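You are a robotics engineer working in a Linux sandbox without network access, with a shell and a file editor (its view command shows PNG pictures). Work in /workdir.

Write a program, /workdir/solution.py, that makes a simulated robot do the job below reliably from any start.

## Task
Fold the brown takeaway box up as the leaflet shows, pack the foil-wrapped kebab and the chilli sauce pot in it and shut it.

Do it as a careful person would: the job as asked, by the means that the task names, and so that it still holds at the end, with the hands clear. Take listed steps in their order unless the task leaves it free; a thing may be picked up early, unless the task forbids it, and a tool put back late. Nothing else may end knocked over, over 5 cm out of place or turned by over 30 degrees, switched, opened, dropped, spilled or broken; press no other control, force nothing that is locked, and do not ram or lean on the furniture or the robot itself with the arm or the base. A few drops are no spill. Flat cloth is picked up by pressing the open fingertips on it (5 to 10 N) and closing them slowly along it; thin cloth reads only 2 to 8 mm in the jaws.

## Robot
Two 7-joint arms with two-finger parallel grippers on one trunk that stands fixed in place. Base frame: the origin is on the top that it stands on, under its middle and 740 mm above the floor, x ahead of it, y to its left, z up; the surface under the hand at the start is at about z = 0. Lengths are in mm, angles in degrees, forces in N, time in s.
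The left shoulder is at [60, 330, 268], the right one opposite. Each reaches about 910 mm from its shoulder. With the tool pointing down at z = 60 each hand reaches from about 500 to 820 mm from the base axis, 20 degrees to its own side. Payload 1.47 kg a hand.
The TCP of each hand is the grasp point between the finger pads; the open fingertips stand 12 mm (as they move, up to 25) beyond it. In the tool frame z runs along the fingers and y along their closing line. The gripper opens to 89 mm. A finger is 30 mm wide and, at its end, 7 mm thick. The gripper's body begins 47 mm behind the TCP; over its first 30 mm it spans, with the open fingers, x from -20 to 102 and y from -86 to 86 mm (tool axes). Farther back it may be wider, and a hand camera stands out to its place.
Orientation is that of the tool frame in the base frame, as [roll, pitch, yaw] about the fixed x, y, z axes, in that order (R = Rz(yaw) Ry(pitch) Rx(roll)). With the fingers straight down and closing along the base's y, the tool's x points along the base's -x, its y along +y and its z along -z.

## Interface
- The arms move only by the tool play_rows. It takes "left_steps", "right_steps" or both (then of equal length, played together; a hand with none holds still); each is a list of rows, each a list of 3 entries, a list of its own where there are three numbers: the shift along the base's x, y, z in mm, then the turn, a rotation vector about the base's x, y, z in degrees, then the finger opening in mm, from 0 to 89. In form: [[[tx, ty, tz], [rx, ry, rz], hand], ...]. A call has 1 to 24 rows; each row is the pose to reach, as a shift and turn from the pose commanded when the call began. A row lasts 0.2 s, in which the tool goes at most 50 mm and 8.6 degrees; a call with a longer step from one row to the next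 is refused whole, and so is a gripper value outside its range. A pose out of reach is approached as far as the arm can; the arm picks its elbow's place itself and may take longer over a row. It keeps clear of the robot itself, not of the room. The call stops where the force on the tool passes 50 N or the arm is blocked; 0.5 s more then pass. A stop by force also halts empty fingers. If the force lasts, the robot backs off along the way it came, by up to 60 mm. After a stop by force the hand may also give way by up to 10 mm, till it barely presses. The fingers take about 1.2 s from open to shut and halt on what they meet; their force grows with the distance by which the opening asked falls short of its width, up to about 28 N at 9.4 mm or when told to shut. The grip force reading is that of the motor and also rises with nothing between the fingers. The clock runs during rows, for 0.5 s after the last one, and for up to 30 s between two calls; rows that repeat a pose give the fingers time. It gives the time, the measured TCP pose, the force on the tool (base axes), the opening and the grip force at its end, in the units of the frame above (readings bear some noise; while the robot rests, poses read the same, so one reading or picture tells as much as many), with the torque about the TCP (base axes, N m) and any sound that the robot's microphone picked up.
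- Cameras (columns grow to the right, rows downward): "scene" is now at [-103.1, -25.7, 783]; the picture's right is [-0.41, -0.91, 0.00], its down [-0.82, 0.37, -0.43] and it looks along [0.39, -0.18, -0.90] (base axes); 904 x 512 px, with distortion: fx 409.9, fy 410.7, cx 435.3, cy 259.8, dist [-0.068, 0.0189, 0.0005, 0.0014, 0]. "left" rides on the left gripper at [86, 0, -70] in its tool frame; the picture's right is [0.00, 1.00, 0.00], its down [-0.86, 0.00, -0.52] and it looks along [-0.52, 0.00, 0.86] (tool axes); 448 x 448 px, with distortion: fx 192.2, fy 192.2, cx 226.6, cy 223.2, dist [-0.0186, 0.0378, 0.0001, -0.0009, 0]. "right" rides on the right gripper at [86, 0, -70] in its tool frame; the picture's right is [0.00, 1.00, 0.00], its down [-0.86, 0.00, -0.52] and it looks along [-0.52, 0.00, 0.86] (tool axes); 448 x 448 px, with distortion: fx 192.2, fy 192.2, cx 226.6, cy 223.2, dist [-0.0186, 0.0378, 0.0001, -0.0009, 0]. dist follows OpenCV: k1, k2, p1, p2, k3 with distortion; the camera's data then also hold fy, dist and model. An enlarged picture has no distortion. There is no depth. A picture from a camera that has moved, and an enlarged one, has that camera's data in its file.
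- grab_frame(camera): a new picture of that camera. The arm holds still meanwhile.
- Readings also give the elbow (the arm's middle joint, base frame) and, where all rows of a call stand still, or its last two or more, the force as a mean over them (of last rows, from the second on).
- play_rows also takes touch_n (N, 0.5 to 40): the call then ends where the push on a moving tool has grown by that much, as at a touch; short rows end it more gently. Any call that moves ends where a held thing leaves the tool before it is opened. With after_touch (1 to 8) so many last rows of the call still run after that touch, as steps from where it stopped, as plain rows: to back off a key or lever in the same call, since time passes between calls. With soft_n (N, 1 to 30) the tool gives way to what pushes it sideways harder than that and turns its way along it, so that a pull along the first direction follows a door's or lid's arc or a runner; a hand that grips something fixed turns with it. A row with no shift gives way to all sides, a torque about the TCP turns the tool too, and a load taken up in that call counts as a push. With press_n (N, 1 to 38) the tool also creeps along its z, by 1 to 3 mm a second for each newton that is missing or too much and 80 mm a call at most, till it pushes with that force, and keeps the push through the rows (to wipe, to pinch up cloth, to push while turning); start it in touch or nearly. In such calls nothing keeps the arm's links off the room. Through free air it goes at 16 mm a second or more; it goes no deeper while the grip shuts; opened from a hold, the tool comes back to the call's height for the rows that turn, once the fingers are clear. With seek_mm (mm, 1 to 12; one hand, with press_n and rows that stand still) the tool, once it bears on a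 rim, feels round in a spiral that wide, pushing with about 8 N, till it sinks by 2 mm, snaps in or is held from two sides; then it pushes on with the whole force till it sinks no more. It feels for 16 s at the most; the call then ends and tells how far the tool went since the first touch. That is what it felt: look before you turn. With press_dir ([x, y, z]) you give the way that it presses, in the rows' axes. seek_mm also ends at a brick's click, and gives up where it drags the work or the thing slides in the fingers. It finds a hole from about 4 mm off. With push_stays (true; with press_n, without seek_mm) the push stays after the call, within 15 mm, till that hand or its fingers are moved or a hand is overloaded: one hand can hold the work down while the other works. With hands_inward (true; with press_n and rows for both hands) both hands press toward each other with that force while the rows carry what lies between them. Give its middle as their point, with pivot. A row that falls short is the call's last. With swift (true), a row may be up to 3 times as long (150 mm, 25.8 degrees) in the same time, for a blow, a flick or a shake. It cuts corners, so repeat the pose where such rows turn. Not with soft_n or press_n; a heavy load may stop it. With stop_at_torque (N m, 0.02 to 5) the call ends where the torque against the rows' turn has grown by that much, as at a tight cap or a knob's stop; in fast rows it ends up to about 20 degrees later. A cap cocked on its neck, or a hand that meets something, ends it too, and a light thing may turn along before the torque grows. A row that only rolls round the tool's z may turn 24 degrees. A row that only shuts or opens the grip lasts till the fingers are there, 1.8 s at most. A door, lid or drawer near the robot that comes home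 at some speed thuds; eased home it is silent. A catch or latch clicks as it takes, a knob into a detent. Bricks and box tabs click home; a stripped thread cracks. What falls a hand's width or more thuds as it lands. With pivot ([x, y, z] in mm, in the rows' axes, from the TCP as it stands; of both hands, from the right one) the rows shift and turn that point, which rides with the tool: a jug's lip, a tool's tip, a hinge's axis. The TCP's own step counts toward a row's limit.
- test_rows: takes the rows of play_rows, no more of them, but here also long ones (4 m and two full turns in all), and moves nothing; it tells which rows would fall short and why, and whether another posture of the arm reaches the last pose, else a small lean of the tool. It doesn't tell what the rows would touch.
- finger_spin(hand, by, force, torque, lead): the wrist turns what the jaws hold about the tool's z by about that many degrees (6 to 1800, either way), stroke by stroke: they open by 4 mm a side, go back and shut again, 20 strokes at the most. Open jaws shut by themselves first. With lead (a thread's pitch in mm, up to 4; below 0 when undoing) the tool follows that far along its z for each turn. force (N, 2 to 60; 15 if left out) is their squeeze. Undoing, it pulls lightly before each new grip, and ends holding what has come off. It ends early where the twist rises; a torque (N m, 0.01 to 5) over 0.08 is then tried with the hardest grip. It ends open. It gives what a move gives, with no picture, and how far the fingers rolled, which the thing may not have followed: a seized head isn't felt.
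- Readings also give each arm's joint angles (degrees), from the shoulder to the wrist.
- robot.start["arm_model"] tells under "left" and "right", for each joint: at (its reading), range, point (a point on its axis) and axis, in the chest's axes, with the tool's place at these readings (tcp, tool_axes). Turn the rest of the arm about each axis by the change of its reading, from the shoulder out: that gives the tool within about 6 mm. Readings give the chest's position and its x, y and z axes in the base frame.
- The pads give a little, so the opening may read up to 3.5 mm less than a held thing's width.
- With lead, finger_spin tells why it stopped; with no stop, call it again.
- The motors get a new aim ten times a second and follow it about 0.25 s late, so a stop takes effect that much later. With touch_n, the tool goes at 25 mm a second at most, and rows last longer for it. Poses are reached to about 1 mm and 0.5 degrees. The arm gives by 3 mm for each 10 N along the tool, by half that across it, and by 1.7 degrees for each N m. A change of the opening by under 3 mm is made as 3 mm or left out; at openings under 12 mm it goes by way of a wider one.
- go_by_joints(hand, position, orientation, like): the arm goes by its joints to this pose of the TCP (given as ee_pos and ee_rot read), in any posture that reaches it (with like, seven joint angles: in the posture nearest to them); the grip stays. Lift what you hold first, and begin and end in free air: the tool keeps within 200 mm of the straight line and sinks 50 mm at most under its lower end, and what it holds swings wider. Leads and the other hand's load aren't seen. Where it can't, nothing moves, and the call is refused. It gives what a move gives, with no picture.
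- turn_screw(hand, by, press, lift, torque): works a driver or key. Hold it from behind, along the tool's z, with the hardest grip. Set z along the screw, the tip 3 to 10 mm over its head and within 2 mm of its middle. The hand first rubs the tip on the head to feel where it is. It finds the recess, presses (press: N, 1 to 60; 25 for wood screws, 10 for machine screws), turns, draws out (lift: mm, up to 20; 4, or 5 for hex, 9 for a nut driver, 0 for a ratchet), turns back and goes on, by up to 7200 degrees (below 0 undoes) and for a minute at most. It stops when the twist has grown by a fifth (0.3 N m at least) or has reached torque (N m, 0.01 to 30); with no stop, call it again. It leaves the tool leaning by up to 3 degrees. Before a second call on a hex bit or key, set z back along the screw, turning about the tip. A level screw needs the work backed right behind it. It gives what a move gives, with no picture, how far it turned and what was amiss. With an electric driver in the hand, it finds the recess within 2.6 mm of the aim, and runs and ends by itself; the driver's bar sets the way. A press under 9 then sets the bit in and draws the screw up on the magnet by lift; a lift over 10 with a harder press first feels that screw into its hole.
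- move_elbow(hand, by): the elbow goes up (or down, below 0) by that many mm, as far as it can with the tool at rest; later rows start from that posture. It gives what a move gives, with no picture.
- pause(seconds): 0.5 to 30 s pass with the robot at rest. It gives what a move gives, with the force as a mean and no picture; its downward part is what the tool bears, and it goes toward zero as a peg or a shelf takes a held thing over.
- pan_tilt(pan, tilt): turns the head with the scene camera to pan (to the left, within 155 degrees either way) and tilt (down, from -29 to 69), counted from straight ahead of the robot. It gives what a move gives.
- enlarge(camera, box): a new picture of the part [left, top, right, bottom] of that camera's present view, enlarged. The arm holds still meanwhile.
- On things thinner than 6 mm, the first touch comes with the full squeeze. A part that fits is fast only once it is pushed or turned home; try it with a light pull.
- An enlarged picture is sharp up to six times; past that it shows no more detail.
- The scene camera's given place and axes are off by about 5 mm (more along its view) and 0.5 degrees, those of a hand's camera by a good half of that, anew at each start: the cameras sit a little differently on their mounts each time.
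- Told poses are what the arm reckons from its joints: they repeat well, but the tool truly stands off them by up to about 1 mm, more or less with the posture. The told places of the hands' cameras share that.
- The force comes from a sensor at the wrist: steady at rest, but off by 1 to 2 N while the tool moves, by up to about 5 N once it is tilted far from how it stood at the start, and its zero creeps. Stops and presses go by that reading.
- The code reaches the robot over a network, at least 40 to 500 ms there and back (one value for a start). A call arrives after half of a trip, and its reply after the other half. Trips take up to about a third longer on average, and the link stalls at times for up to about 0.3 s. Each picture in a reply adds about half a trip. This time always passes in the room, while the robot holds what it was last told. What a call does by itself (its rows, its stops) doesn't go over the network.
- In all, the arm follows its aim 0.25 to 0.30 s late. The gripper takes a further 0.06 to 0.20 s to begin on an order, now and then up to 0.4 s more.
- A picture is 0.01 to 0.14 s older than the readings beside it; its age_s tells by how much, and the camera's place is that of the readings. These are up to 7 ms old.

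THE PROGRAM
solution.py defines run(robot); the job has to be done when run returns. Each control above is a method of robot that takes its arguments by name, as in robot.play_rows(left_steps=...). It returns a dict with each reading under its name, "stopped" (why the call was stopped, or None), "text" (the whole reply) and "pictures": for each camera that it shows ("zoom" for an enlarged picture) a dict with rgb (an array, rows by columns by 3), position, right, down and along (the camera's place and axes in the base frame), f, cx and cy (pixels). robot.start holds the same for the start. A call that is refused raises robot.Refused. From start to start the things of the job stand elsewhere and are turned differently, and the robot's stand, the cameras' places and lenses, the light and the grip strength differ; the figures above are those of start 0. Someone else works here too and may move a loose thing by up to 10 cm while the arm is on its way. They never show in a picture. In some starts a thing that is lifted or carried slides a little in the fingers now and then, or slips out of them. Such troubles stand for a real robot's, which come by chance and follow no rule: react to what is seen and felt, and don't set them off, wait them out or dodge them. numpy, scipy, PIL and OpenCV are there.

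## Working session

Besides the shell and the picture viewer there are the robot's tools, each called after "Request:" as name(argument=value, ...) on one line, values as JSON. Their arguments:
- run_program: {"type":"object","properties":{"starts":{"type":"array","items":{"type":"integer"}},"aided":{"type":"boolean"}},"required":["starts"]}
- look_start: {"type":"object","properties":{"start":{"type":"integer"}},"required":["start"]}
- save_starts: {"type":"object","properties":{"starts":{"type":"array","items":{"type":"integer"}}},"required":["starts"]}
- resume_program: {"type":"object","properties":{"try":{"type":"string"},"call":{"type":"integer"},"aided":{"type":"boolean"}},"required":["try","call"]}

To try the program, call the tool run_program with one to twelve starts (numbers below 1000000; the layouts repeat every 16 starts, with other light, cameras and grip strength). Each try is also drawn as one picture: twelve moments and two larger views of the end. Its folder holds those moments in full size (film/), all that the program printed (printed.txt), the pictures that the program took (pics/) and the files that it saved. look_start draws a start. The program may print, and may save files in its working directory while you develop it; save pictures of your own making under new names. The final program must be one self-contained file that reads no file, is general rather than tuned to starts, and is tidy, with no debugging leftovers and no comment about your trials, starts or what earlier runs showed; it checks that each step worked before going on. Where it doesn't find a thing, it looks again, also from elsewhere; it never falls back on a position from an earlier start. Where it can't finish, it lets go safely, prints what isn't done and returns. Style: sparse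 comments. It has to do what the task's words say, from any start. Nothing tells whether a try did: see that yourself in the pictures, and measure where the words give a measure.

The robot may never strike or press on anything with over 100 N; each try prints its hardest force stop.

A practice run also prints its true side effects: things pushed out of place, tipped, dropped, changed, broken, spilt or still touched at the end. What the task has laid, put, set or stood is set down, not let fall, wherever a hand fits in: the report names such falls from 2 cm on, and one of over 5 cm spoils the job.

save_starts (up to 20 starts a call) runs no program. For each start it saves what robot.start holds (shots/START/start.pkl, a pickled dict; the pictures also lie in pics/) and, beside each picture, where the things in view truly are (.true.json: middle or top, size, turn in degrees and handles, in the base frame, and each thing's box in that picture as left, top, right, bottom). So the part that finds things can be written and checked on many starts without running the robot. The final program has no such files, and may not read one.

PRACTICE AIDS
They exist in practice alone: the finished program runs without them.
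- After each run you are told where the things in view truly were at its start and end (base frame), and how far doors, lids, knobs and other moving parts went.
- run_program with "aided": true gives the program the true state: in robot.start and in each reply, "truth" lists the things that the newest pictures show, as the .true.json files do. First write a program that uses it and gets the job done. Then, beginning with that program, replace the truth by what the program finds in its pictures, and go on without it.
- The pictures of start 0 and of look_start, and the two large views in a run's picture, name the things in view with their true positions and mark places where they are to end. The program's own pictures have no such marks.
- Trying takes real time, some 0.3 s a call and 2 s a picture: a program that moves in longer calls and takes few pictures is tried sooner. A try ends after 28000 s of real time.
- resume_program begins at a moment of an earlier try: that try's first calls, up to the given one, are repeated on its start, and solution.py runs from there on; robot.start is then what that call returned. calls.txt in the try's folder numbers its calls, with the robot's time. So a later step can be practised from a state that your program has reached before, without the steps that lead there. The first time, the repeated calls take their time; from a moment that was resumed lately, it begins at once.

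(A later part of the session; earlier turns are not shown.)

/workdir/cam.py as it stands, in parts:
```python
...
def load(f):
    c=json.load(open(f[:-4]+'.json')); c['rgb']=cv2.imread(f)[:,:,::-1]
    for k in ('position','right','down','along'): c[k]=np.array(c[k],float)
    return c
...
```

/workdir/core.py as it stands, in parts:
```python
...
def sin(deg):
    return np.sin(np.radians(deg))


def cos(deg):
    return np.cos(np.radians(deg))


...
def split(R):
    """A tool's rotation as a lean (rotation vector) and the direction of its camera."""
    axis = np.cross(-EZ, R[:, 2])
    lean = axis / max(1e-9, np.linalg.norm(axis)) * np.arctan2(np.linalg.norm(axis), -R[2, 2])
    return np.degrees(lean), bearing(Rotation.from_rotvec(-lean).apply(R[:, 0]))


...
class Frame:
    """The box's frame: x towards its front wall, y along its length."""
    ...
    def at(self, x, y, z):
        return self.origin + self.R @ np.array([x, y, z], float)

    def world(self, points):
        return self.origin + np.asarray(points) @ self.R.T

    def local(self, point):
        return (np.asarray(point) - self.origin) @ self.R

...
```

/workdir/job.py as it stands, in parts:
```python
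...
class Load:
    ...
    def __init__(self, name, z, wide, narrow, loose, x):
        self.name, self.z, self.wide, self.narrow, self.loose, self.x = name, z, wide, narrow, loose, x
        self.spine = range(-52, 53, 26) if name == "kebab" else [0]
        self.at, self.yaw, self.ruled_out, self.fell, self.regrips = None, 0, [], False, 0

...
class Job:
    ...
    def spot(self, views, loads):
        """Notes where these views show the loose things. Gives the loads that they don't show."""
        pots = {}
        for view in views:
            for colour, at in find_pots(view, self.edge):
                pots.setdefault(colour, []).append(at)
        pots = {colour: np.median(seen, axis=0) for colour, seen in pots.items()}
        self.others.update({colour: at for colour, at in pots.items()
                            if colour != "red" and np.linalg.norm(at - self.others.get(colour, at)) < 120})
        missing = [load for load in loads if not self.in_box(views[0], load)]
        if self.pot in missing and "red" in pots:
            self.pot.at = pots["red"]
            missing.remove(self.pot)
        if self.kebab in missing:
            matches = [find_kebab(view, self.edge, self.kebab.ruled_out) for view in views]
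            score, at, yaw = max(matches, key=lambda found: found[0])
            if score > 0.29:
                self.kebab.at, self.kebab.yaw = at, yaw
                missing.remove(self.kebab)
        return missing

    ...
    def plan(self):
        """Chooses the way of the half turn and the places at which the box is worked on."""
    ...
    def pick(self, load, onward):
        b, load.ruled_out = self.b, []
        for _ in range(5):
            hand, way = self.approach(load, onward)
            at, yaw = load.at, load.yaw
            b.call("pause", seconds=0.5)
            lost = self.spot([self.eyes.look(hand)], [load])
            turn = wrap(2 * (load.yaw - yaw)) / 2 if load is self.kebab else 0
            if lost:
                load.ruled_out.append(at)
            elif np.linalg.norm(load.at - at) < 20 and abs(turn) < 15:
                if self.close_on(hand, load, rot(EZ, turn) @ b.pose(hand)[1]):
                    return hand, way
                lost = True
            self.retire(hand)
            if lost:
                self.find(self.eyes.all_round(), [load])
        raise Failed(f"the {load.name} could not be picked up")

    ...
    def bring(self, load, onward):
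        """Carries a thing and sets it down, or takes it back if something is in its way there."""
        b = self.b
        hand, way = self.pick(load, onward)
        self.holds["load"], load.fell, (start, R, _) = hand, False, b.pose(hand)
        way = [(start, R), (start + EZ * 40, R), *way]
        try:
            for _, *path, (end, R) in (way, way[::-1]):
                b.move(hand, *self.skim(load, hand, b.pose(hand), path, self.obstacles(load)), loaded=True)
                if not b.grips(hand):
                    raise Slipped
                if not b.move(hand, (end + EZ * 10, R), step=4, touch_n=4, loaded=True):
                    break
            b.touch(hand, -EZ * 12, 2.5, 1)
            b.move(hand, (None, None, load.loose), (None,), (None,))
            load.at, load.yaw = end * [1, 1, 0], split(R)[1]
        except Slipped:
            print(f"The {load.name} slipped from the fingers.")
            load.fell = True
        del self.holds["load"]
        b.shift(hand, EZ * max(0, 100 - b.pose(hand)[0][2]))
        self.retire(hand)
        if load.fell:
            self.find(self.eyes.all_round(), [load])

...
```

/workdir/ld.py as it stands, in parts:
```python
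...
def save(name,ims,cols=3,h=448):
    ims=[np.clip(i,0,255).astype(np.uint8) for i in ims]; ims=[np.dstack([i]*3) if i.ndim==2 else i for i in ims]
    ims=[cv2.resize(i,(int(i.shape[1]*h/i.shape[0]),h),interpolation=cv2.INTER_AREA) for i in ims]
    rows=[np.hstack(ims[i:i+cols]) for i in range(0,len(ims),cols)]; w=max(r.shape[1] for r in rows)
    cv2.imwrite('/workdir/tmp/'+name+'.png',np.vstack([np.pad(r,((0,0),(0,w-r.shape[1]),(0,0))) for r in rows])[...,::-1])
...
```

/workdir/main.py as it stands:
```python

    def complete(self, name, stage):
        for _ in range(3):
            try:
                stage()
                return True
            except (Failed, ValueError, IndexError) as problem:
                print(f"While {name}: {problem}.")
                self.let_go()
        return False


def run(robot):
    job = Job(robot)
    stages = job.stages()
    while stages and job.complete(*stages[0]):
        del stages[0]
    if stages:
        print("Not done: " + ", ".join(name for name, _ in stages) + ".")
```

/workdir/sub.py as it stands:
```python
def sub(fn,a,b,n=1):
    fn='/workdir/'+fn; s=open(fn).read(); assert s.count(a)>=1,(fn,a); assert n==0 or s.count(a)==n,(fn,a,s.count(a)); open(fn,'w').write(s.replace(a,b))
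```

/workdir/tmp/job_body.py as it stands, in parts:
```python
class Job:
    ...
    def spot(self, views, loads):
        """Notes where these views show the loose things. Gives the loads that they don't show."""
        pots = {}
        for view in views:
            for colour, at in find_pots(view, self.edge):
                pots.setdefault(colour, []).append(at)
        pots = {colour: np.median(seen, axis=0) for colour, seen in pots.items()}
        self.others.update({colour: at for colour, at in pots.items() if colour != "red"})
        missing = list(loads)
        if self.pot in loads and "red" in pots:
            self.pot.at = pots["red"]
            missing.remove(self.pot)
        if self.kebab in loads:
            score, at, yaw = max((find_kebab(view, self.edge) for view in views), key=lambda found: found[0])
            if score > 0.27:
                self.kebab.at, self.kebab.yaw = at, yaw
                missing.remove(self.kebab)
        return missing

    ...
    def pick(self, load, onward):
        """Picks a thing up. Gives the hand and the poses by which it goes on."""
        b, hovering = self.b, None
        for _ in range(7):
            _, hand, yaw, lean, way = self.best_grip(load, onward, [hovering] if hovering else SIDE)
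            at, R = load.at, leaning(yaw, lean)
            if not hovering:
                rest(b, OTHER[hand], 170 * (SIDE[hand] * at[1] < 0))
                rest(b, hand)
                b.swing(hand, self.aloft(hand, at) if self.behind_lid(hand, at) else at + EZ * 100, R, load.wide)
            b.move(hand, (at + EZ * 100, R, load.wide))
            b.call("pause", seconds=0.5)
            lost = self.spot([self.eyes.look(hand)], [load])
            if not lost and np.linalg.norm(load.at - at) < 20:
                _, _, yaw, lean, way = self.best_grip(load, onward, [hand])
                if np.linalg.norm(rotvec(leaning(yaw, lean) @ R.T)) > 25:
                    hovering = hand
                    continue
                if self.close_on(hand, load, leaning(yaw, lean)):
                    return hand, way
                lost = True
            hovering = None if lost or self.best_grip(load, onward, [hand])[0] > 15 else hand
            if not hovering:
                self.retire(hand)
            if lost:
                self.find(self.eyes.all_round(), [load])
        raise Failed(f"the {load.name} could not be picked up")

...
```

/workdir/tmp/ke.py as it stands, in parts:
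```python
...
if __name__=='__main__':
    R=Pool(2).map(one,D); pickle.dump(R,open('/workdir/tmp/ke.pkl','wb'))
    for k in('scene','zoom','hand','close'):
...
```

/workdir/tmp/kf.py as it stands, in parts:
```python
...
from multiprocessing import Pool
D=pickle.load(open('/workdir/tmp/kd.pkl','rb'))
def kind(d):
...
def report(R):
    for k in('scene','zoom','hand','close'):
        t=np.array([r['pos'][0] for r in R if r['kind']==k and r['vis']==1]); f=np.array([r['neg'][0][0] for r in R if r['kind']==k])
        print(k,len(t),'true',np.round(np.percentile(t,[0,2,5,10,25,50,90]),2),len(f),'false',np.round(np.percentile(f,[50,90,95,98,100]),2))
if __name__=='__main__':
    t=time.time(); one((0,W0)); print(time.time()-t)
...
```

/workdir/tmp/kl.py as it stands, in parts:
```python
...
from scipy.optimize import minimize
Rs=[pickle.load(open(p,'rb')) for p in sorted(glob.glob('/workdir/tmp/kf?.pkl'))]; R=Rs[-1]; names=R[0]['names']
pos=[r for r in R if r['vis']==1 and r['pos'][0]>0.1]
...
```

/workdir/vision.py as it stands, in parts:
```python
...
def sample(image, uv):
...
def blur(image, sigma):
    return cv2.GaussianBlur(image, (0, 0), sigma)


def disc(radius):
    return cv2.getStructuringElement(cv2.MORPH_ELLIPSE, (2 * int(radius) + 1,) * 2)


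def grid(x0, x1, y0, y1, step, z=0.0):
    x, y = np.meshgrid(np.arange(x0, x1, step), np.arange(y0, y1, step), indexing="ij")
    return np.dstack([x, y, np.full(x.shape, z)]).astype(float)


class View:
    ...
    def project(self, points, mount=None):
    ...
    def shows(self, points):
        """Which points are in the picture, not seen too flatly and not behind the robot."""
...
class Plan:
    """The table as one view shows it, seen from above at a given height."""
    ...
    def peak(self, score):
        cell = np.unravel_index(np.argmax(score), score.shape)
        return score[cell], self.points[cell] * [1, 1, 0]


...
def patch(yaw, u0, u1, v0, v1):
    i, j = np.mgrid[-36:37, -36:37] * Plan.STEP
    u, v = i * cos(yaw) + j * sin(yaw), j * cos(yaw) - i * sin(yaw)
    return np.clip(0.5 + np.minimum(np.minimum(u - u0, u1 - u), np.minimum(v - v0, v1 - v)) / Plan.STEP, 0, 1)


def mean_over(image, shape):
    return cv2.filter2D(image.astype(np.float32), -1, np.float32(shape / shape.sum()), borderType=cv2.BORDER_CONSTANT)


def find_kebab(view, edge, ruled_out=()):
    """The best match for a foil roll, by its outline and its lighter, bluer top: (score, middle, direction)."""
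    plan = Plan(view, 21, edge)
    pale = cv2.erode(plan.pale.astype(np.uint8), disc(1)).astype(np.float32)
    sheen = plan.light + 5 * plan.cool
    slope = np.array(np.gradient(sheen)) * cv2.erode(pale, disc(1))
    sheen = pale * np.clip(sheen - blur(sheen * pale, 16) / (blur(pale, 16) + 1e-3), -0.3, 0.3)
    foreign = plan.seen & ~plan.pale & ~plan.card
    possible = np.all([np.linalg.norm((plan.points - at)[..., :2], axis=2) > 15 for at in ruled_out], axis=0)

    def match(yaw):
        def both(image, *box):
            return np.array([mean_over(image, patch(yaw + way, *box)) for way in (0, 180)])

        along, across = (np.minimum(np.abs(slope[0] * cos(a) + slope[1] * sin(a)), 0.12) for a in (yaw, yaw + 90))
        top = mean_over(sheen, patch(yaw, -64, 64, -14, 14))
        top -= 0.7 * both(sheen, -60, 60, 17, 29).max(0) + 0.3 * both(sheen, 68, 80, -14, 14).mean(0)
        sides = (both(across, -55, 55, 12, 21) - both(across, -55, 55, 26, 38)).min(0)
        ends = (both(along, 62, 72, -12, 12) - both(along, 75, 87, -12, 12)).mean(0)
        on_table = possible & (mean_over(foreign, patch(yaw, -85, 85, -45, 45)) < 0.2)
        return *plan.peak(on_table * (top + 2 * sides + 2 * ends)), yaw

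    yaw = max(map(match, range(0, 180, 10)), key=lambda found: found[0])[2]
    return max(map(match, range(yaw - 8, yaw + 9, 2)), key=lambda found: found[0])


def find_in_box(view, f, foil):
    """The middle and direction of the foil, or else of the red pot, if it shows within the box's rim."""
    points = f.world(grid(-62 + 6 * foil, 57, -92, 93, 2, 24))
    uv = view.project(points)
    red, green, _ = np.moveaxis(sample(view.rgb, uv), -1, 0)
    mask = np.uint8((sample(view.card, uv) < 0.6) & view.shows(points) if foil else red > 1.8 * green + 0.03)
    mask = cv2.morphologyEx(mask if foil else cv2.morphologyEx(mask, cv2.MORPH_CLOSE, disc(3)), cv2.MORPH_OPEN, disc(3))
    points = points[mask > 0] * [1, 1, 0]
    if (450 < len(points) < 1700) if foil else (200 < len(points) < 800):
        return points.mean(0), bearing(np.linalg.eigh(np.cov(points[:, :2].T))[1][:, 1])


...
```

```bash
cd /workdir && mv tmp/kf0.pkl tmp/kfa_0.pkl && cat > tmp/kg.py <<'E'
import sys; sys.path.insert(0,'/workdir/tmp'); import kf; from kf import *
def feats(plan):
    pale=cv2.erode(plan.pale.astype(np.uint8),disc(1)).astype(np.float32)
    rel=lambda im:pale*np.clip(im-blur(im*pale,16)/(blur(pale,16)+1e-3),-0.3,0.3)
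    L,C=rel(plan.light),rel(5*plan.cool)
    slope=np.array(np.gradient(plan.light))*cv2.erode(pale,disc(1))
    foreign=np.float32(plan.seen&~plan.pale&~plan.card)
    def F(yaw):
        def both(image,*box): return np.array([mean_over(image,patch(yaw+way,*box)) for way in(0,180)])
        along,across=(np.float32(np.minimum(np.abs(slope[0]*cos(a)+slope[1]*sin(a)),0.08)) for a in(yaw,yaw+90))
        sh=both(L,-60,60,19,30); en=both(L,70,80,-12,12); ea=both(along,62,72,-12,12); ed=both(across,-60,60,12,20)
        return dict(top=mean_over(L,patch(yaw,-64,64,-13,13)),cool=mean_over(C,patch(yaw,-64,64,-13,13)),shade=sh.mean(0),shmax=sh.max(0),endL=en.mean(0),endLmax=en.max(0),endA=ea.mean(0),edgemin=ed.min(0),tex=both(along,0,60,-12,12).min(0),foreign=mean_over(foreign,patch(yaw,-85,85,-45,45)))
    return F
kf.feats=feats
if __name__=='__main__':
    W=eval(sys.argv[2]); R=run(W); report(R); pickle.dump(R,open('/workdir/tmp/kf%s.pkl'%sys.argv[1],'wb'))
    for k in('zoom','close'):
        e=np.array([r['pos'][2][:2] for r in R if r['kind']==k and r['vis']==1]); print(k,'err',np.percentile(np.abs(e),[50,90,100],axis=0).round(1).tolist())
E
export OMP_NUM_THREADS=1 OPENBLAS_NUM_THREADS=1; time python3 tmp/kg.py 1 "dict(top=.4,cool=.5,shade=-1.5,endL=-.6,endA=1.5,edgemin=6,tex=5)"; python3 tmp/kl.py
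```

```text
scene 111 true [0.83 0.84 0.84 0.86 0.91 0.95 1.05] 148 false [0.27 0.36 0.37 0.54 0.55]
zoom 55 true [0.82 0.82 0.84 0.85 0.88 0.92 1.  ] 89 false [0.26 0.37 0.37 0.41 0.51]
hand 139 true [0.   0.46 0.55 0.6  0.67 0.74 0.88] 383 false [0.3  0.37 0.38 0.39 0.4 ]
close 58 true [0.65 0.66 0.68 0.69 0.73 0.82 0.94] 91 false [0.18 0.24 0.27 0.3  0.35]
zoom err [[4.5, 1.8], [12.9, 4.8], [16.4, 9.0]]
close err [[3.9, 1.6], [7.6, 4.2], [9.1, 5.5]]
top      pos [-0.059 -0.001  0.054  0.141] neg [-0.133  0.005  0.044  0.105]
cool     pos [0.007 0.05  0.118 0.252] neg [-0.076 -0.006  0.028  0.188]
shade    pos [-0.217 -0.193 -0.161 -0.113] neg [-0.144 -0.024  0.009  0.025]
shmax    pos [-0.19  -0.154 -0.106  0.008] neg [-0.092  0.007  0.04   0.095]
endL     pos [-0.202 -0.149 -0.109 -0.02 ] neg [-0.218 -0.07   0.026  0.085]
endLmax  pos [-0.177 -0.082 -0.017  0.061] neg [-0.182  0.     0.044  0.108]
endA     pos [0.021 0.027 0.04  0.06 ] neg [0.    0.016 0.035 0.05 ]
edgemin  pos [0.016 0.033 0.049 0.063] neg [0.001 0.011 0.024 0.033]
tex      pos [0.003 0.008 0.025 0.045] neg [0.    0.009 0.029 0.032]
foreign  pos [-0.    -0.     0.     0.077] neg [-0.     0.003  0.05   0.141]
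5.276 {'shade': -25.6} -3.02 pos [-1.42 -0.12  0.2   1.1 ] close 0.2 neg [-2.4   0.68  1.48]
1.218 {'shade': -47.9, 'top': 20.7} -5.72 pos [-0.83  0.03  0.67  3.04] close 0.13 neg [-4.46 -0.34  1.21]
0.106 {'shade': -66.2, 'top': 37.0, 'endA': 128.3} -11.01 pos [0.22 1.12 2.58 6.43] close 0.99 neg [-6.99 -1.2  -0.09]
0.050 {'shade': -53.2, 'top': 33.4, 'endA': 103.2, 'tex': 61.1} -9.82 pos [0.62 0.95 2.15 5.58] close 0.62 neg [-5.64 -1.34 -0.29]
0.026 {'shade': -42.2, 'top': 28.8, 'endA': 75.0, 'tex': 56.8, 'edgemin': 32.3} -8.56 pos [0.91 0.96 2.02 5.26] close 1.04 neg [-4.83 -1.4  -0.64]
0.023 {'shade': -39.2, 'top': 26.4, 'endA': 64.9, 'tex': 50.2, 'edgemin': 27.7, 'foreign': -10.3} -7.61 pos [0.91 0.97 1.9  4.78] close 0.97 neg [-4.49 -1.32 -0.57]
0.021 {'shade': -38.5, 'top': 26.6, 'endA': 53.7, 'tex': 68.4, 'edgemin': 24.4, 'foreign': -6.1, 'endL': -2.1} -7.49 pos [0.9  1.   1.93 4.82] close 0.96 neg [-4.19 -1.22 -0.65]
0.019 {'shade': -35.3, 'top': 24.6, 'endA': 50.5, 'tex': 62.7, 'edgemin': 28.5, 'foreign': -8.5, 'endL': -4.6, 'endLmax': 5.6} -7.26 pos [0.91 0.98 1.84 4.58] close 0.99 neg [-4.02 -1.32 -0.71]
0.017 {'shade': -33.6, 'top': 23.2, 'endA': 40.8, 'tex': 63.8, 'edgemin': 25.2, 'foreign': -7.7, 'endL': -7.5, 'endLmax': 6.8, 'cool': 2.7} -7.04 pos [0.92 1.   1.82 4.62] close 1.28 neg [-3.86 -1.39 -0.72]
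real	3m45.548s
user	7m23.337s
sys	0m1.476s
```

```bash
cd /workdir && cat > tmp/kv.py <<'E'
import sys,pickle
sys.path.insert(0,'/workdir'); from ld import *
D=pickle.load(open('/workdir/tmp/kd.pkl','rb')); R=pickle.load(open('/workdir/tmp/kf%s.pkl'%sys.argv[1],'rb')); O=pickle.load(open('/workdir/tmp/ke.pkl','rb'))
for k in('zoom','close'): print(k,'old',np.percentile([o[4] for o in O if o[0]==k and o[1]==1],[50,90,100]).round(1),'yaw',np.percentile([o[5] for o in O if o[0]==k and o[1]==1],[50,90,100]),'new',np.percentile([np.hypot(*r['pos'][2][:2]) for r in R if r['kind']==k and r['vis']==1],[50,90,100]).round(1))
def crop(d,at,yaw,txt):
    v=V(d); pts=Frame(*at[:2],yaw).world(grid(-100,100,-100,100,1,21)); im=np.clip(sample(v.rgb,v.project(pts))*170,0,255).astype(np.uint8).copy()
    cv2.putText(im,txt,(2,14),0,.45,(255,255,0),1); return im
T=sorted([r for r in R if r['vis']==1],key=lambda r:r['pos'][0])[:8]
M=sorted([r for r in R if .5<r['vis']<1 and r['kind']!='hand'],key=lambda r:r['pos'][0]); M=M[::max(1,len(M)//8)][:8]
F=sorted(R,key=lambda r:-r['neg'][0][0]); F=F[:4]+F[6:30:6]
ims=[crop(D[r['i']],D[r['i']]['at'],D[r['i']]['yaw'],'%d %s %.2f v%.1f'%(D[r['i']]['start'],r['kind'],r['pos'][0],r['vis'])) for r in T+M]+[crop(D[r['i']],r['neg'][0][2],r['neg'][0][3],'F%d %s %.2f'%(D[r['i']]['start'],r['kind'],r['neg'][0][0])) for r in F]
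save('v',ims,8,200)
E
python3 tmp/kv.py 1
```

```text
zoom old [ 3.8 10.4 13.9] yaw [2. 4. 6.] new [ 7.1 13.  17. ]
close old [ 2.9  5.5 10.2] yaw [1.  3.3 6. ] new [4.9 8.2 9.2]
```

View /workdir/tmp/v.png

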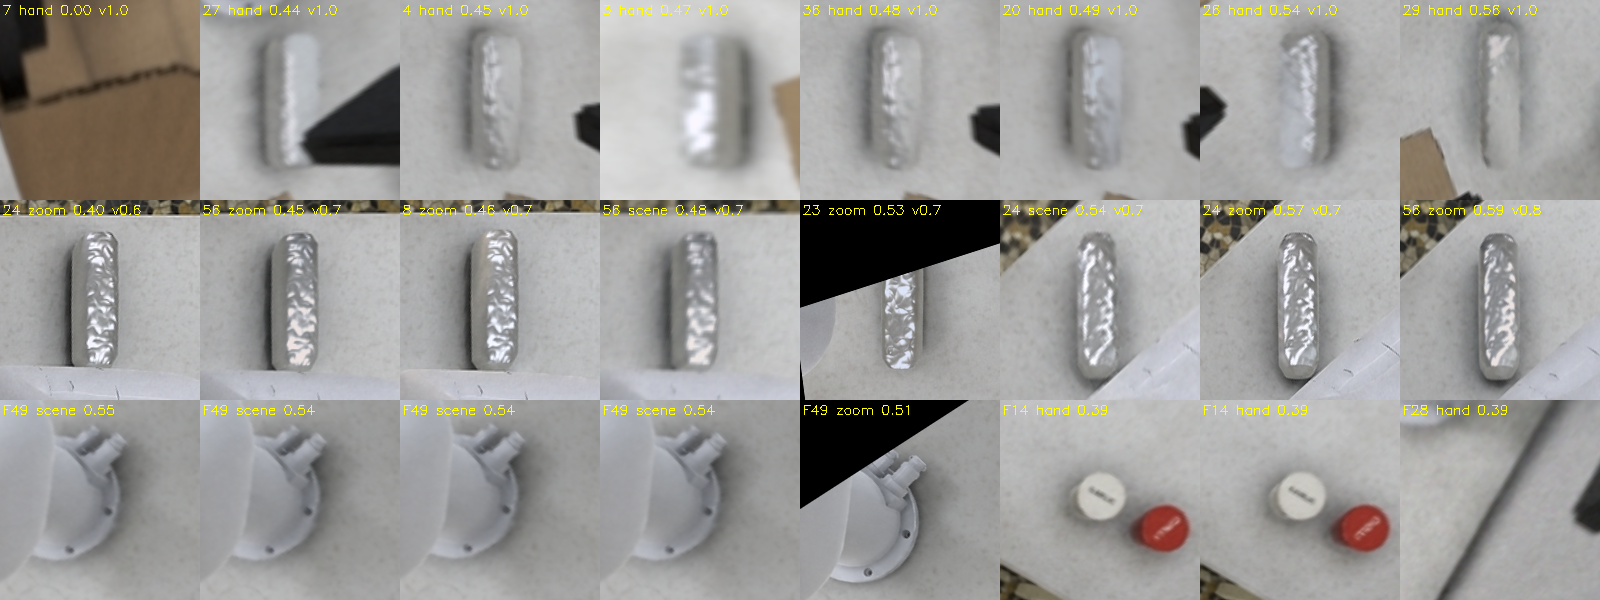

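```bash
cd /workdir && mkdir -p bak11 && cp core.py vision.py steps.py job.py main.py dev.py bak11/ && cat > tmp/kw.py <<'E'
import sys; sys.path.insert(0,'/workdir/tmp'); from kg import *
def one(i):
    d=D[i]; v=V(d); at=np.array(d['at'],float)
    if v.shows(at+np.outer(np.linspace(-65,65,9),[cos(d['yaw']),sin(d['yaw']),0])).mean()<1: return
    plan=Plan(v,21,d['edge']); j=int((at[1]+740)/2.5); sl=slice(max(0,j-70),j+70)
    for k,x in list(plan.__dict__.items()): setattr(plan,k,x[:,sl])
    loc=Frame(*at[:2],d['yaw']).local(plan.points); m=(np.abs(loc[...,0])<30)&(np.abs(loc[...,1])<20); F=feats(plan)
    return kind(d),loc[m][:,:2],np.array([[x[m] for x in F(round(d['yaw'])+a).values()] for a in range(-8,9,2)],np.float32),d['start']
if __name__=='__main__':
    with Pool(2) as p: R=[r for r in p.map(one,range(len(D))) if r]
    pickle.dump(R,open('/workdir/tmp/kw.pkl','wb'))
E
cat > tmp/kw2.py <<'E'
import pickle,numpy as np,sys
R=pickle.load(open('/workdir/tmp/kw.pkl','rb')); D=pickle.load(open('/workdir/tmp/kd.pkl','rb')); K=pickle.load(open('/workdir/tmp/kf1.pkl','rb')); names=K[0]['names']
N=np.array([n[1] for r in K if D[r['i']]['start']!=49 for n in r['neg']])
for W in sys.argv[1:]:
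    w=np.array([eval('dict(%s)'%W).get(n,0) for n in names]); print(W,'| neg',np.percentile(N@w,[50,99,100]).round(2))
    for k in('scene','zoom','hand','close'):
        o=[]
        for kind,loc,F,st in R:
            if kind!=k: continue
            S=np.einsum('afp,f->ap',F,w); a,p=np.unravel_index(S.argmax(),S.shape)
            if S.max()>.1:o.append((S.max(),*np.abs(loc[p]),abs(a-4)*2))
        o=np.array(o); print('   %-5s'%k,np.percentile(o[:,0],[0,5,50]).round(2),'u',np.percentile(o[:,1],[50,90,100]).round(1),'v',np.percentile(o[:,2],[50,90,100]).round(1),'yaw',np.percentile(o[:,3],[50,90,100]))
E
export OMP_NUM_THREADS=1 OPENBLAS_NUM_THREADS=1; time python3 tmp/kw.py; python3 tmp/kw2.py "top=.4,cool=.5,shade=-1.5,endL=-.6,endA=1.5,edgemin=6,tex=5" "top=.7,cool=.3,shade=-2,endL=-.3,endA=3,edgemin=4,tex=3" "top=.7,cool=.5,shade=-2,endA=3,edgemin=3,tex=2" "top=1,cool=.5,shade=-2,endL=-.3,endA=3,edgemin=3"
```

```text
top=.4,cool=.5,shade=-1.5,endL=-.6,endA=1.5,edgemin=6,tex=5 | neg [0.24 0.38 0.4 ]
   scene [0.83 0.85 0.96] u [ 4.1  7.4 14.9] v [ 2.6  9.1 13.2] yaw [2. 4. 6.]
   zoom  [0.83 0.84 0.92] u [ 5.5 12.8 15.3] v [1.8 3.9 9. ] yaw [2. 4. 6.]
   hand  [0.46 0.56 0.75] u [ 2.8  8.  19.6] v [ 2.7  6.4 19.2] yaw [2. 6. 8.]
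   close [0.65 0.69 0.83] u [3.9 7.3 8.9] v [1.8 4.2 6.7] yaw [2. 4. 8.]
top=.7,cool=.3,shade=-2,endL=-.3,endA=3,edgemin=4,tex=3 | neg [0.22 0.37 0.4 ]
   scene [0.77 0.8  0.9 ] u [ 4.   7.7 15.1] v [ 2.7  9.  13.7] yaw [2. 4. 4.]
   zoom  [0.74 0.77 0.86] u [ 7.4 17.  22.8] v [1.9 4.8 9. ] yaw [2. 4. 6.]
   hand  [0.49 0.59 0.73] u [ 3.   6.5 19.2] v [ 2.5  5.6 18.9] yaw [2. 4. 8.]
   close [0.64 0.66 0.78] u [ 3.2  6.8 11.4] v [1.4 3.5 5.5] yaw [2. 4. 6.]
top=.7,cool=.5,shade=-2,endA=3,edgemin=3,tex=2 | neg [0.17 0.33 0.4 ]
   scene [0.65 0.69 0.81] u [ 4.   8.9 20.5] v [ 3.   8.4 13.7] yaw [2. 4. 4.]
   zoom  [0.64 0.67 0.76] u [ 8.7 22.  23.5] v [2.2 4.4 9. ] yaw [2. 4. 4.]
   hand  [0.46 0.54 0.67] u [ 2.9 11.4 20.7] v [ 2.7  5.8 18.9] yaw [2. 4. 8.]
   close [0.59 0.61 0.73] u [ 3.1  6.8 11.4] v [1.4 3.6 6.7] yaw [2. 4. 6.]
top=1,cool=.5,shade=-2,endL=-.3,endA=3,edgemin=3 | neg [0.16 0.34 0.42]
   scene [0.64 0.66 0.79] u [ 4.   8.2 15.1] v [ 3.2  8.8 14.3] yaw [2. 4. 6.]
   zoom  [0.59 0.64 0.74] u [ 7.4 16.3 22.8] v [1.9 4.9 9. ] yaw [2.  3.2 6. ]
   hand  [0.45 0.55 0.7 ] u [ 3.   6.3 12.4] v [ 2.4  5.7 18.9] yaw [2. 4. 8.]
   close [0.57 0.59 0.73] u [ 3.4  6.8 11.4] v [1.4 3.7 6. ] yaw [2. 4. 6.]
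real	0m40.184s
user	1m15.839s
sys	0m1.072s
```

```bash
cd /workdir && python3 - <<'E'
s=open('tmp/kg.py').read()
s=s.replace("    def F(yaw):","""    S=plan.light+5*plan.cool; sl2=np.array(np.gradient(S))*cv2.erode(pale,disc(1)); S=rel(S)
    card=cv2.erode(plan.card.astype(np.uint8),disc(1)).astype(np.float32); LC=card*np.clip(plan.light-blur(plan.light*card,16)/(blur(card,16)+1e-3),-0.3,0.3)
    def F(yaw):""")
s=s.replace("        return dict(","""        al2,ac2=(np.float32(np.minimum(np.abs(sl2[0]*cos(a)+sl2[1]*sin(a)),0.12)) for a in(yaw,yaw+90))
        o1,o2=both(ac2,-55,55,12,21),both(ac2,-55,55,26,38); e1,e2=both(al2,62,72,-12,12).mean(0),both(al2,75,87,-12,12).mean(0); ss=both(S,-60,60,17,29)
        return dict(oside=(o1-o2).min(0),oin=o1.min(0),oend=e1-e2,oendin=e1,otop=mean_over(S,patch(yaw,-64,64,-14,14)),osh=ss.max(0),oshm=ss.mean(0),oel=both(S,68,80,-14,14).mean(0),otex=both(al2,0,60,-12,12).min(0),cshade=both(LC,-60,60,19,30).mean(0),""")
open('tmp/kg.py','w').write(s)
E
export OMP_NUM_THREADS=1 OPENBLAS_NUM_THREADS=1; time python3 tmp/kw.py; python3 - <<'E'
s=open('/workdir/tmp/kw2.py').read()
s=s.replace("K=pickle.load(open('/workdir/tmp/kf1.pkl','rb')); names=K[0]['names']","import os; K=pickle.load(open('/workdir/tmp/kf2.pkl','rb')) if os.path.exists('/workdir/tmp/kf2.pkl') else None; names='oside oin oend oendin otop osh oshm oel otex cshade top cool shade shmax endL endLmax endA edgemin tex foreign'.split()")
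s=s.replace("for n in r['neg']])","for n in r['neg']]) if K else np.zeros((1,20))")
s=s.replace("for k in('scene','zoom','hand','close')","for k in('zoom','hand','close')")
open('/workdir/tmp/kw2.py','w').write(s)
E
python3 tmp/kw2.py "otop=1,osh=-.7,oel=-.3,oside=2,oend=2" "otop=1,osh=-.7,oel=-.3,oside=2,oend=2,shade=-1.5" "otop=1,oshm=-2,oel=-.5,oside=2,oend=2" "otop=1,shade=-2,endL=-.5,oside=3,oend=2,otex=2" "otop=1,shade=-2,endL=-.5,oin=3,oendin=2,otex=2" "otop=1,shade=-2,endL=-.5,oin=4,oend=2,otex=2"
```

```text
otop=1,osh=-.7,oel=-.3,oside=2,oend=2 | neg [0. 0. 0.]
   zoom  [0.26 0.34 0.42] u [ 3.3 10.  13.8] v [1.8 3.9 9. ] yaw [2. 4. 6.]
   hand  [0.13 0.23 0.45] u [ 2.5  4.9 18.4] v [ 2.5  5.4 15.6] yaw [2. 4. 6.]
   close [0.25 0.3  0.44] u [1.5 4.4 9. ] v [2.2 4.9 6.7] yaw [2. 4. 6.]
otop=1,osh=-.7,oel=-.3,oside=2,oend=2,shade=-1.5 | neg [0. 0. 0.]
   zoom  [0.51 0.54 0.63] u [ 3.5 10.7 17.3] v [2.6 4.8 9. ] yaw [2. 4. 6.]
   hand  [0.32 0.42 0.67] u [ 2.3  4.6 18.4] v [ 2.5  5.2 18.9] yaw [2. 4. 8.]
   close [0.48 0.5  0.71] u [ 1.6  5.5 13.9] v [2.  3.6 5.5] yaw [1. 2. 6.]
otop=1,oshm=-2,oel=-.5,oside=2,oend=2 | neg [0. 0. 0.]
   zoom  [0.56 0.6  0.69] u [ 3.7 10.3 17.3] v [1.4 3.9 9. ] yaw [2. 4. 4.]
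   hand  [0.37 0.49 0.75] u [ 2.3  4.6 18.4] v [ 2.7  4.9 17.3] yaw [2. 4. 4.]
   close [0.51 0.57 0.76] u [ 2.1  5.2 13.9] v [2.2 4.9 7.3] yaw [2. 4. 8.]
otop=1,shade=-2,endL=-.5,oside=3,oend=2,otex=2 | neg [0. 0. 0.]
   zoom  [0.63 0.69 0.76] u [ 5.2 11.9 17.3] v [ 1.9  5.5 10.1] yaw [2. 4. 6.]
   hand  [0.43 0.51 0.77] u [ 2.1  5.  18.4] v [ 2.3  5.3 19.1] yaw [2. 4. 8.]
   close [0.55 0.61 0.8 ] u [ 2.   5.9 13.9] v [1.7 4.3 6.7] yaw [2. 4. 8.]
otop=1,shade=-2,endL=-.5,oin=3,oendin=2,otex=2 | neg [0. 0. 0.]
   zoom  [0.76 0.82 0.95] u [ 4.5 11.2 16. ] v [1.8 4.7 9. ] yaw [2. 4. 6.]
   hand  [0.52 0.65 0.94] u [ 2.4  5.7 12.3] v [ 2.4  5.6 19.1] yaw [2. 4. 8.]
   close [0.69 0.75 0.95] u [ 2.3  6.  11.4] v [1.6 3.3 5.5] yaw [2. 4. 6.]
otop=1,shade=-2,endL=-.5,oin=4,oend=2,otex=2 | neg [0. 0. 0.]
   zoom  [0.79 0.85 0.98] u [ 6.3 11.2 16. ] v [1.9 5.  9. ] yaw [2. 4. 8.]
   hand  [0.5  0.64 0.95] u [ 2.4  6.5 20.3] v [ 2.3  5.5 19.1] yaw [2. 4. 8.]
   close [0.71 0.76 0.99] u [ 2.   5.8 13.9] v [1.6 3.2 5.5] yaw [2. 4. 6.]
real	1m16.520s
user	2m24.696s
sys	0m0.548s
```

```bash
cd /workdir && export OMP_NUM_THREADS=1 OPENBLAS_NUM_THREADS=1; time python3 tmp/kg.py 2 "dict(otop=1,shade=-2,cshade=-2,endL=-.5,oin=3,oendin=2,otex=2)" | head -4;  python3 tmp/kw2.py "otop=1,shade=-2,cshade=-2,endL=-.5,oin=3,oendin=2,otex=2" "otop=1,shade=-2,endL=-.5,oin=3,oendin=2,otex=2" "otop=1,oshm=-2,oel=-.5,oin=3,oendin=2,otex=2"  "otop=1,oshm=-2,oel=-.5,oin=3,oendin=2" "otop=1,oshm=-2,cshade=-2,oel=-.5,oin=3,oendin=2"
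```

```text
scene 111 true [0.74 0.85 0.87 0.88 0.95 1.   1.14] 148 false [0.36 0.42 0.44 0.5  0.51]
zoom 55 true [0.74 0.78 0.81 0.84 0.88 0.95 1.08] 89 false [0.33 0.41 0.41 0.45 0.51]
hand 139 true [0.06 0.55 0.63 0.71 0.79 0.92 1.07] 383 false [0.31 0.39 0.41 0.43 0.64]
close 58 true [0.68 0.72 0.75 0.78 0.85 0.95 1.05] 91 false [0.21 0.28 0.3  0.32 0.33]
otop=1,shade=-2,cshade=-2,endL=-.5,oin=3,oendin=2,otex=2 | neg [0.28 0.41 0.64]
   zoom  [0.76 0.82 0.95] u [ 4.5 11.2 16. ] v [1.8 4.7 9. ] yaw [2. 4. 6.]
   hand  [0.52 0.65 0.94] u [ 2.4  5.7 12.3] v [ 2.4  5.6 19.1] yaw [2. 4. 8.]
   close [0.69 0.75 0.95] u [ 2.3  6.  11.4] v [1.6 3.3 5.5] yaw [2. 4. 6.]
otop=1,shade=-2,endL=-.5,oin=3,oendin=2,otex=2 | neg [0.27 0.41 0.64]
   zoom  [0.76 0.82 0.95] u [ 4.5 11.2 16. ] v [1.8 4.7 9. ] yaw [2. 4. 6.]
   hand  [0.52 0.65 0.94] u [ 2.4  5.7 12.3] v [ 2.4  5.6 19.1] yaw [2. 4. 8.]
   close [0.69 0.75 0.95] u [ 2.3  6.  11.4] v [1.6 3.3 5.5] yaw [2. 4. 6.]
otop=1,oshm=-2,oel=-.5,oin=3,oendin=2,otex=2 | neg [0.26 0.41 0.67]
   zoom  [0.8  0.88 1.03] u [ 4.  10.2 16. ] v [1.4 3.8 9. ] yaw [2. 4. 6.]
   hand  [0.5  0.67 1.  ] u [ 2.7  5.4 12.3] v [ 2.7  4.5 17.3] yaw [2. 2. 6.]
   close [0.66 0.84 1.03] u [ 2.1  6.  11.4] v [1.6 4.4 5.5] yaw [2. 4. 4.]
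otop=1,oshm=-2,oel=-.5,oin=3,oendin=2 | neg [0.24 0.39 0.66]
   zoom  [0.73 0.79 0.92] u [ 4.  10.4 16. ] v [1.  3.6 9. ] yaw [2. 2. 4.]
   hand  [0.47 0.62 0.96] u [ 2.6  5.1 12.3] v [ 2.7  4.9 17.3] yaw [2. 2. 6.]
   close [0.63 0.78 0.97] u [ 2.1  5.7 13.9] v [1.7 4.7 6. ] yaw [2. 4. 4.]
otop=1,oshm=-2,cshade=-2,oel=-.5,oin=3,oendin=2 | neg [0.25 0.39 0.65]
   zoom  [0.73 0.79 0.92] u [ 4.  10.4 16. ] v [1.  3.6 9. ] yaw [2. 2. 4.]
   hand  [0.47 0.62 0.96] u [ 2.6  5.1 12.3] v [ 2.7  4.9 17.3] yaw [2. 2. 6.]
   close [0.63 0.78 0.97] u [ 2.1  5.7 13.9] v [1.7 4.7 6. ] yaw [2. 4. 4.]
real	8m32.447s
user	16m51.393s
sys	0m2.216s
```

```bash
cd /workdir && python3 - <<'E'
import re
from sub import sub
s=open('vision.py').read()
a=s.index('def find_kebab'); b=s.index('def find_in_box')
new='''def contrast(image, mask):
    return mask * np.clip(image - blur(image * mask, 16) / (blur(mask, 16) + 1e-3), -0.3, 0.3)


def find_kebab(view, edge):
    """The best match for a foil roll, by its sheen, crinkles, outline and shadow: (score, middle, direction)."""
    plan = Plan(view, 21, edge)
    pale, card = (cv2.erode(mask.astype(np.uint8), disc(1)).astype(np.float32) for mask in (plan.pale, plan.card))
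    sheen = plan.light + 5 * plan.cool
    slope = np.array(np.gradient(sheen)) * cv2.erode(pale, disc(1))
    sheen = contrast(sheen, pale)
    ground, foreign = sheen + contrast(plan.light, card), plan.seen & ~plan.pale & ~plan.card

    def match(yaw):
        def both(image, *box):
            return np.array([mean_over(image, patch(yaw + way, *box)) for way in (0, 180)])

        along, across = (np.minimum(np.abs(slope[0] * cos(a) + slope[1] * sin(a)), 0.12) for a in (yaw, yaw + 90))
        top = mean_over(sheen, patch(yaw, -64, 64, -14, 14)) + 2 * both(along, 0, 60, -12, 12).min(0)
        outline = 3 * both(across, -55, 55, 12, 21).min(0) + both(along, 62, 72, -12, 12).sum(0)
        around = both(ground, -60, 60, 17, 29).sum(0) + both(ground, 68, 80, -14, 14).sum(0) / 4
        on_table = mean_over(foreign, patch(yaw, -85, 85, -45, 45)) < 0.25
        return *plan.peak(on_table * (top + outline - around)), yaw

    yaw = max(map(match, range(0, 180, 15)), key=lambda found: found[0])[2]
    return max(map(match, range(yaw - 10, yaw + 11, 2)), key=lambda found: found[0])


'''
open('vision.py','w').write(s[:a]+new+s[b:])
sub('job.py',"self.at, self.yaw, self.ruled_out, self.fell, self.regrips = None, 0, [], False, 0","self.at, self.yaw, self.fell, self.regrips = None, 0, False, 0")
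sub('job.py',"""            matches = [find_kebab(view, self.edge, self.kebab.ruled_out) for view in views]
            score, at, yaw = max(matches, key=lambda found: found[0])
            if score > 0.29:""","""            score, at, yaw = max((find_kebab(view, self.edge) for view in views), key=lambda found: found[0])
            if score > 0.55:""")
sub('job.py',"        b, load.ruled_out = self.b, []\n","        b = self.b\n")
sub('job.py',"""            if lost:
                load.ruled_out.append(at)
            elif np.linalg.norm""","""            if not lost and np.linalg.norm""")
E
grep -n ruled_out *.py; sed -n '/def pick/,/def close_on/p' job.py; sed -n '/^def withdraw/,$p' steps.py; cat dry.py | head -70
```

```text
solution.py:613:def find_kebab(view, edge, ruled_out=()):
solution.py:621:    possible = np.all([np.linalg.norm((plan.points - at)[..., :2], axis=2) > 15 for at in ruled_out], axis=0)
solution.py:1103:        self.at, self.yaw, self.ruled_out, self.fell, self.regrips = None, 0, [], False, 0
solution.py:1230:            matches = [find_kebab(view, self.edge, self.kebab.ruled_out) for view in views]
solution.py:1321:        b, load.ruled_out = self.b, []
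solution.py:1329:                load.ruled_out.append(at)
    def pick(self, load, onward):
        b = self.b
        for _ in range(5):
            hand, way = self.approach(load, onward)
            at, yaw = load.at, load.yaw
            b.call("pause", seconds=0.5)
            lost = self.spot([self.eyes.look(hand)], [load])
            turn = wrap(2 * (load.yaw - yaw)) / 2 if load is self.kebab else 0
            if not lost and np.linalg.norm(load.at - at) < 20 and abs(turn) < 15:
                if self.close_on(hand, load, rot(EZ, turn) @ b.pose(hand)[1]):
                    return hand, way
                lost = True
            self.retire(hand)
            if lost:
                self.find(self.eyes.all_round(), [load])
        raise Failed(f"the {load.name} could not be picked up")

    def close_on(self, hand, load, R):
def withdraw(b, aside):
    """Frees both hands from whatever they were doing."""
    for hand in SIDE:
        if b.grips(hand):
            b.move(hand, (None, None, min(89, max(40, b.width(hand) + 12))), (None,), (None,))
    low = {hand: b.pose(hand) for hand in SIDE if b.pose(hand)[0][2] < 230}
    if low:
        b.play({hand: [(tip - 70 * R[:, 2] + aside * EX,)] for hand, (tip, R, _) in low.items()}, step=15)
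    for hand in sorted(SIDE, key=lambda h: -b.pose(h)[0][0]):
        if hand in low:
            x, y, _ = b.pose(hand)[0]
            b.move(hand, (np.array([max(x, 260), y, 280]),), step=20)
        rest(b, hand)
# dry run of the whole job, without physics: python3 dry.py LAYOUT [verbose]
import sys,pickle
exec(open('/workdir/kin.py').read())
for n in ('vision','steps','job'): exec(open(f'/workdir/{n}.py').read())
LAY={0:((226,-112,22),(216,-458,-158),(33,112)),8:((217,-112,-32),(285,-443,137),(171,158)),9:((265,-114,-20),(183,-478,14),(158,138)),12:((203,-92,-28),(189,-533,73),(164,214)),
1:((207,136,1),(280,-190,116),(213,473)),2:((210,133,20),(185,-164,165),(166,462)),3:((223,172,13),(234,-106,-3),(191,482)),4:((233,170,-25),(200,-164,83),(187,456)),5:((240,123,-9),(324,-135,-71),(198,460)),
6:((246,185,7),(240,-250,29),(159,508)),7:((222,207,9),(171,-240,-18),(156,563)),10:((217,190,-19),(193,-187,-135),(194,546)),11:((236,120,-4),(113,-177,54),(221,621)),14:((227,124,-27),(92,-166,-64),(281,561)),
13:((159,113,-9),(184,-204,149),(178,561)),15:((184,177,8),(247,-222,56),(235,566))}
class Dry(Hands):
    wall=False
    def __init__(s):
        class R: start=S
        super().__init__(R); s.last=dict(S); s.log={}; s.qs={}; s.qq={}
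        for h in SIDE: s.last[h+'_contact_force']=[0,0,0]
    def measured(s,h): return s.aim[h] if hasattr(s,'aim') else super().measured(h)
    def width(s,h): return s.opening[h]+4.8
    def force(s,h): s.k=getattr(s,'k',0)+1; return np.array([9.,0,0])*(s.k%2==0)
    def touch(s,h,by,*a,**k): s.shift(h,np.asarray(by)*.55); return True
    def note(s,h,q):
        import inspect
        st=[f.function for f in inspect.stack(0)]; name=next(n for n in st[2:] if n not in('call','play','move','shift','touch','press','leave','swing','grip','hold','pinch','<lambda>'))
        tcp,R,J,_=ARM[h].forward(q); s.qs[h]=(tcp,R,J); s.qq[h]=q; s.last[h+'_joint angles']=q
        balls=lambda tcp,R,J:[(tcp+R@a,r) for a,r in (((0,0,0),20),((0,40,-45),25),((0,-40,-45),25),((0,0,-80),45),((0,0,-135),48),((80,0,-65),28))]+[(J[3]+(J[5]-J[3])*k,52) for k in(.4,.7,1)]+[(J[6],52)]
        B=balls(tcp,R,J); gap=lambda O:min(np.linalg.norm(a-b)-r-t for a,r in B for b,t in O)
        v=[q[3],-q[3],abs(q[6]),-q[5],abs(J[2][1])-330 if q[1]<0 else 0,-gap(ROBOT),-gap(balls(*s.qs[OTHER[h]])) if OTHER[h] in s.qs else -99,max(abs(b[1])+r for b,r in B)]
        key=(s.stage,name,h[0]); s.log[key]=np.maximum(s.log.get(key,v),v)
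    def call(s,name,**k):
        if name=='go_by_joints':
            h=k['hand']; q0=s.qq.get(h,ARM[h].posture(*s.aim[h],0)); q1=np.array(k['like'])
            for a in np.linspace(0,1,9)[1:]: s.note(h,q0+(q1-q0)*a)
            s.aim[h]=(np.array(k['position']),Rotation.from_euler('xyz',k['orientation'],degrees=True).as_matrix())
        if name=='play_rows':
            for h in SIDE:
                rows=k.get(h+'_steps',[])
                for i,(t,r,g) in enumerate(rows):
                    assert np.linalg.norm(np.array(t)-(rows[i-1][0] if i else 0))<=50
                    if i%2==0 or i==len(rows)-1: s.note(h,ARM[h].posture(s.aim[h][0]+t,Rotation.from_rotvec(np.radians(r)).as_matrix()@s.aim[h][1],s.qq[h][2] if h in s.qq else 0))
        return dict(stopped=None,text='every row is in reach')
class DJ(Job):
    def __init__(s,n):
        class R: start=S
        super().__init__(R); s.b=Dry(); box,k,c=LAY[n]; s.box=Frame(*box); s.kebab.at=np.array([*k[:2],0.]); s.kebab.yaw=k[2]; s.pot.at=np.array([*c,0.])
        A=n in(0,8,9,12); o=50*(n in(13,15)); s.edge=385-o
        s.others={x:np.array([x-o,190 if A else 490-o,0.]) for x in (285,85)}
        class P: pass
        p=P(); p.points=grid(-40,s.edge-4,-740,740,2.5); y=p.points[...,1]; p.pale=p.card=(y>(-750 if A else -450-o))&(y<(450 if A else 750-o)); s.plans=[p]
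        class E:
            bias=np.zeros(3)
            def look(s,c): return None
        s.eyes=E()
        for h in SIDE: s.b.aim[h]=(np.array([360,SIDE[h]*345,312.]),down(0))
    def locate(s,*a,**k): return [None]
    def confirm(s,*a): pass
    def in_box(s,v,l): return np.linalg.norm(l.at-s.box.origin)<80
    def angle(s,*a,**k): return 90
    def spot(s,v,l): return []
    def approach(s,load,onward):
        h,way=super().approach(load,onward); l,y=split(s.b.pose(h)[1]); print('  ',load.name[:5],h,'%.0f lean %.0f'%(y,np.cross(l,EZ)@[cos(y),sin(y),0]),'cost %.0f'%sum(trouble(s.b.arms[h],(load.at+EZ*z,s.b.pose(h)[1],load.wide),s.obstacles(load)) for z in (load.z,100)),'to',np.round(way[-1][0]).tolist()); return h,way
    def pin_base(s):
        return super().pin_base()
if __name__=='__main__':
  for n in map(int,sys.argv[1].split(',')):
    j=DJ(n); print('LAYOUT',n)
    for i,(name,fn) in enumerate(j.stages()[1:int(sys.argv[2]) if len(sys.argv)>2 else 99],1):
        j.b.stage=i
        try: fn()
        except Failed as e: print('   FAILED',i,e)
        if i==1: print('  ',j.near,'turn',j.turn[-1].origin[:2],'gap %.0f'%(gaps(j.swept(),j.pots()).min()-23.5),{h:f.origin[:2].tolist() for h,f in j.sites.items()},j.home.origin[:2].round())
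    for key,v in j.b.log.items():
        w=[f'{n} {abs(x) if n in("J4min",) else (-x if n in("J6","robot","arms") else x):.0f}' for n,x,l in zip(('J4','J4min','J7','J6','elbow','robot','arms','y'),v,(176,-40,165,-12,70,-5,-5,465 if n in(0,8,9,12) and key[2]=='l' else 720)) if x>l]
```

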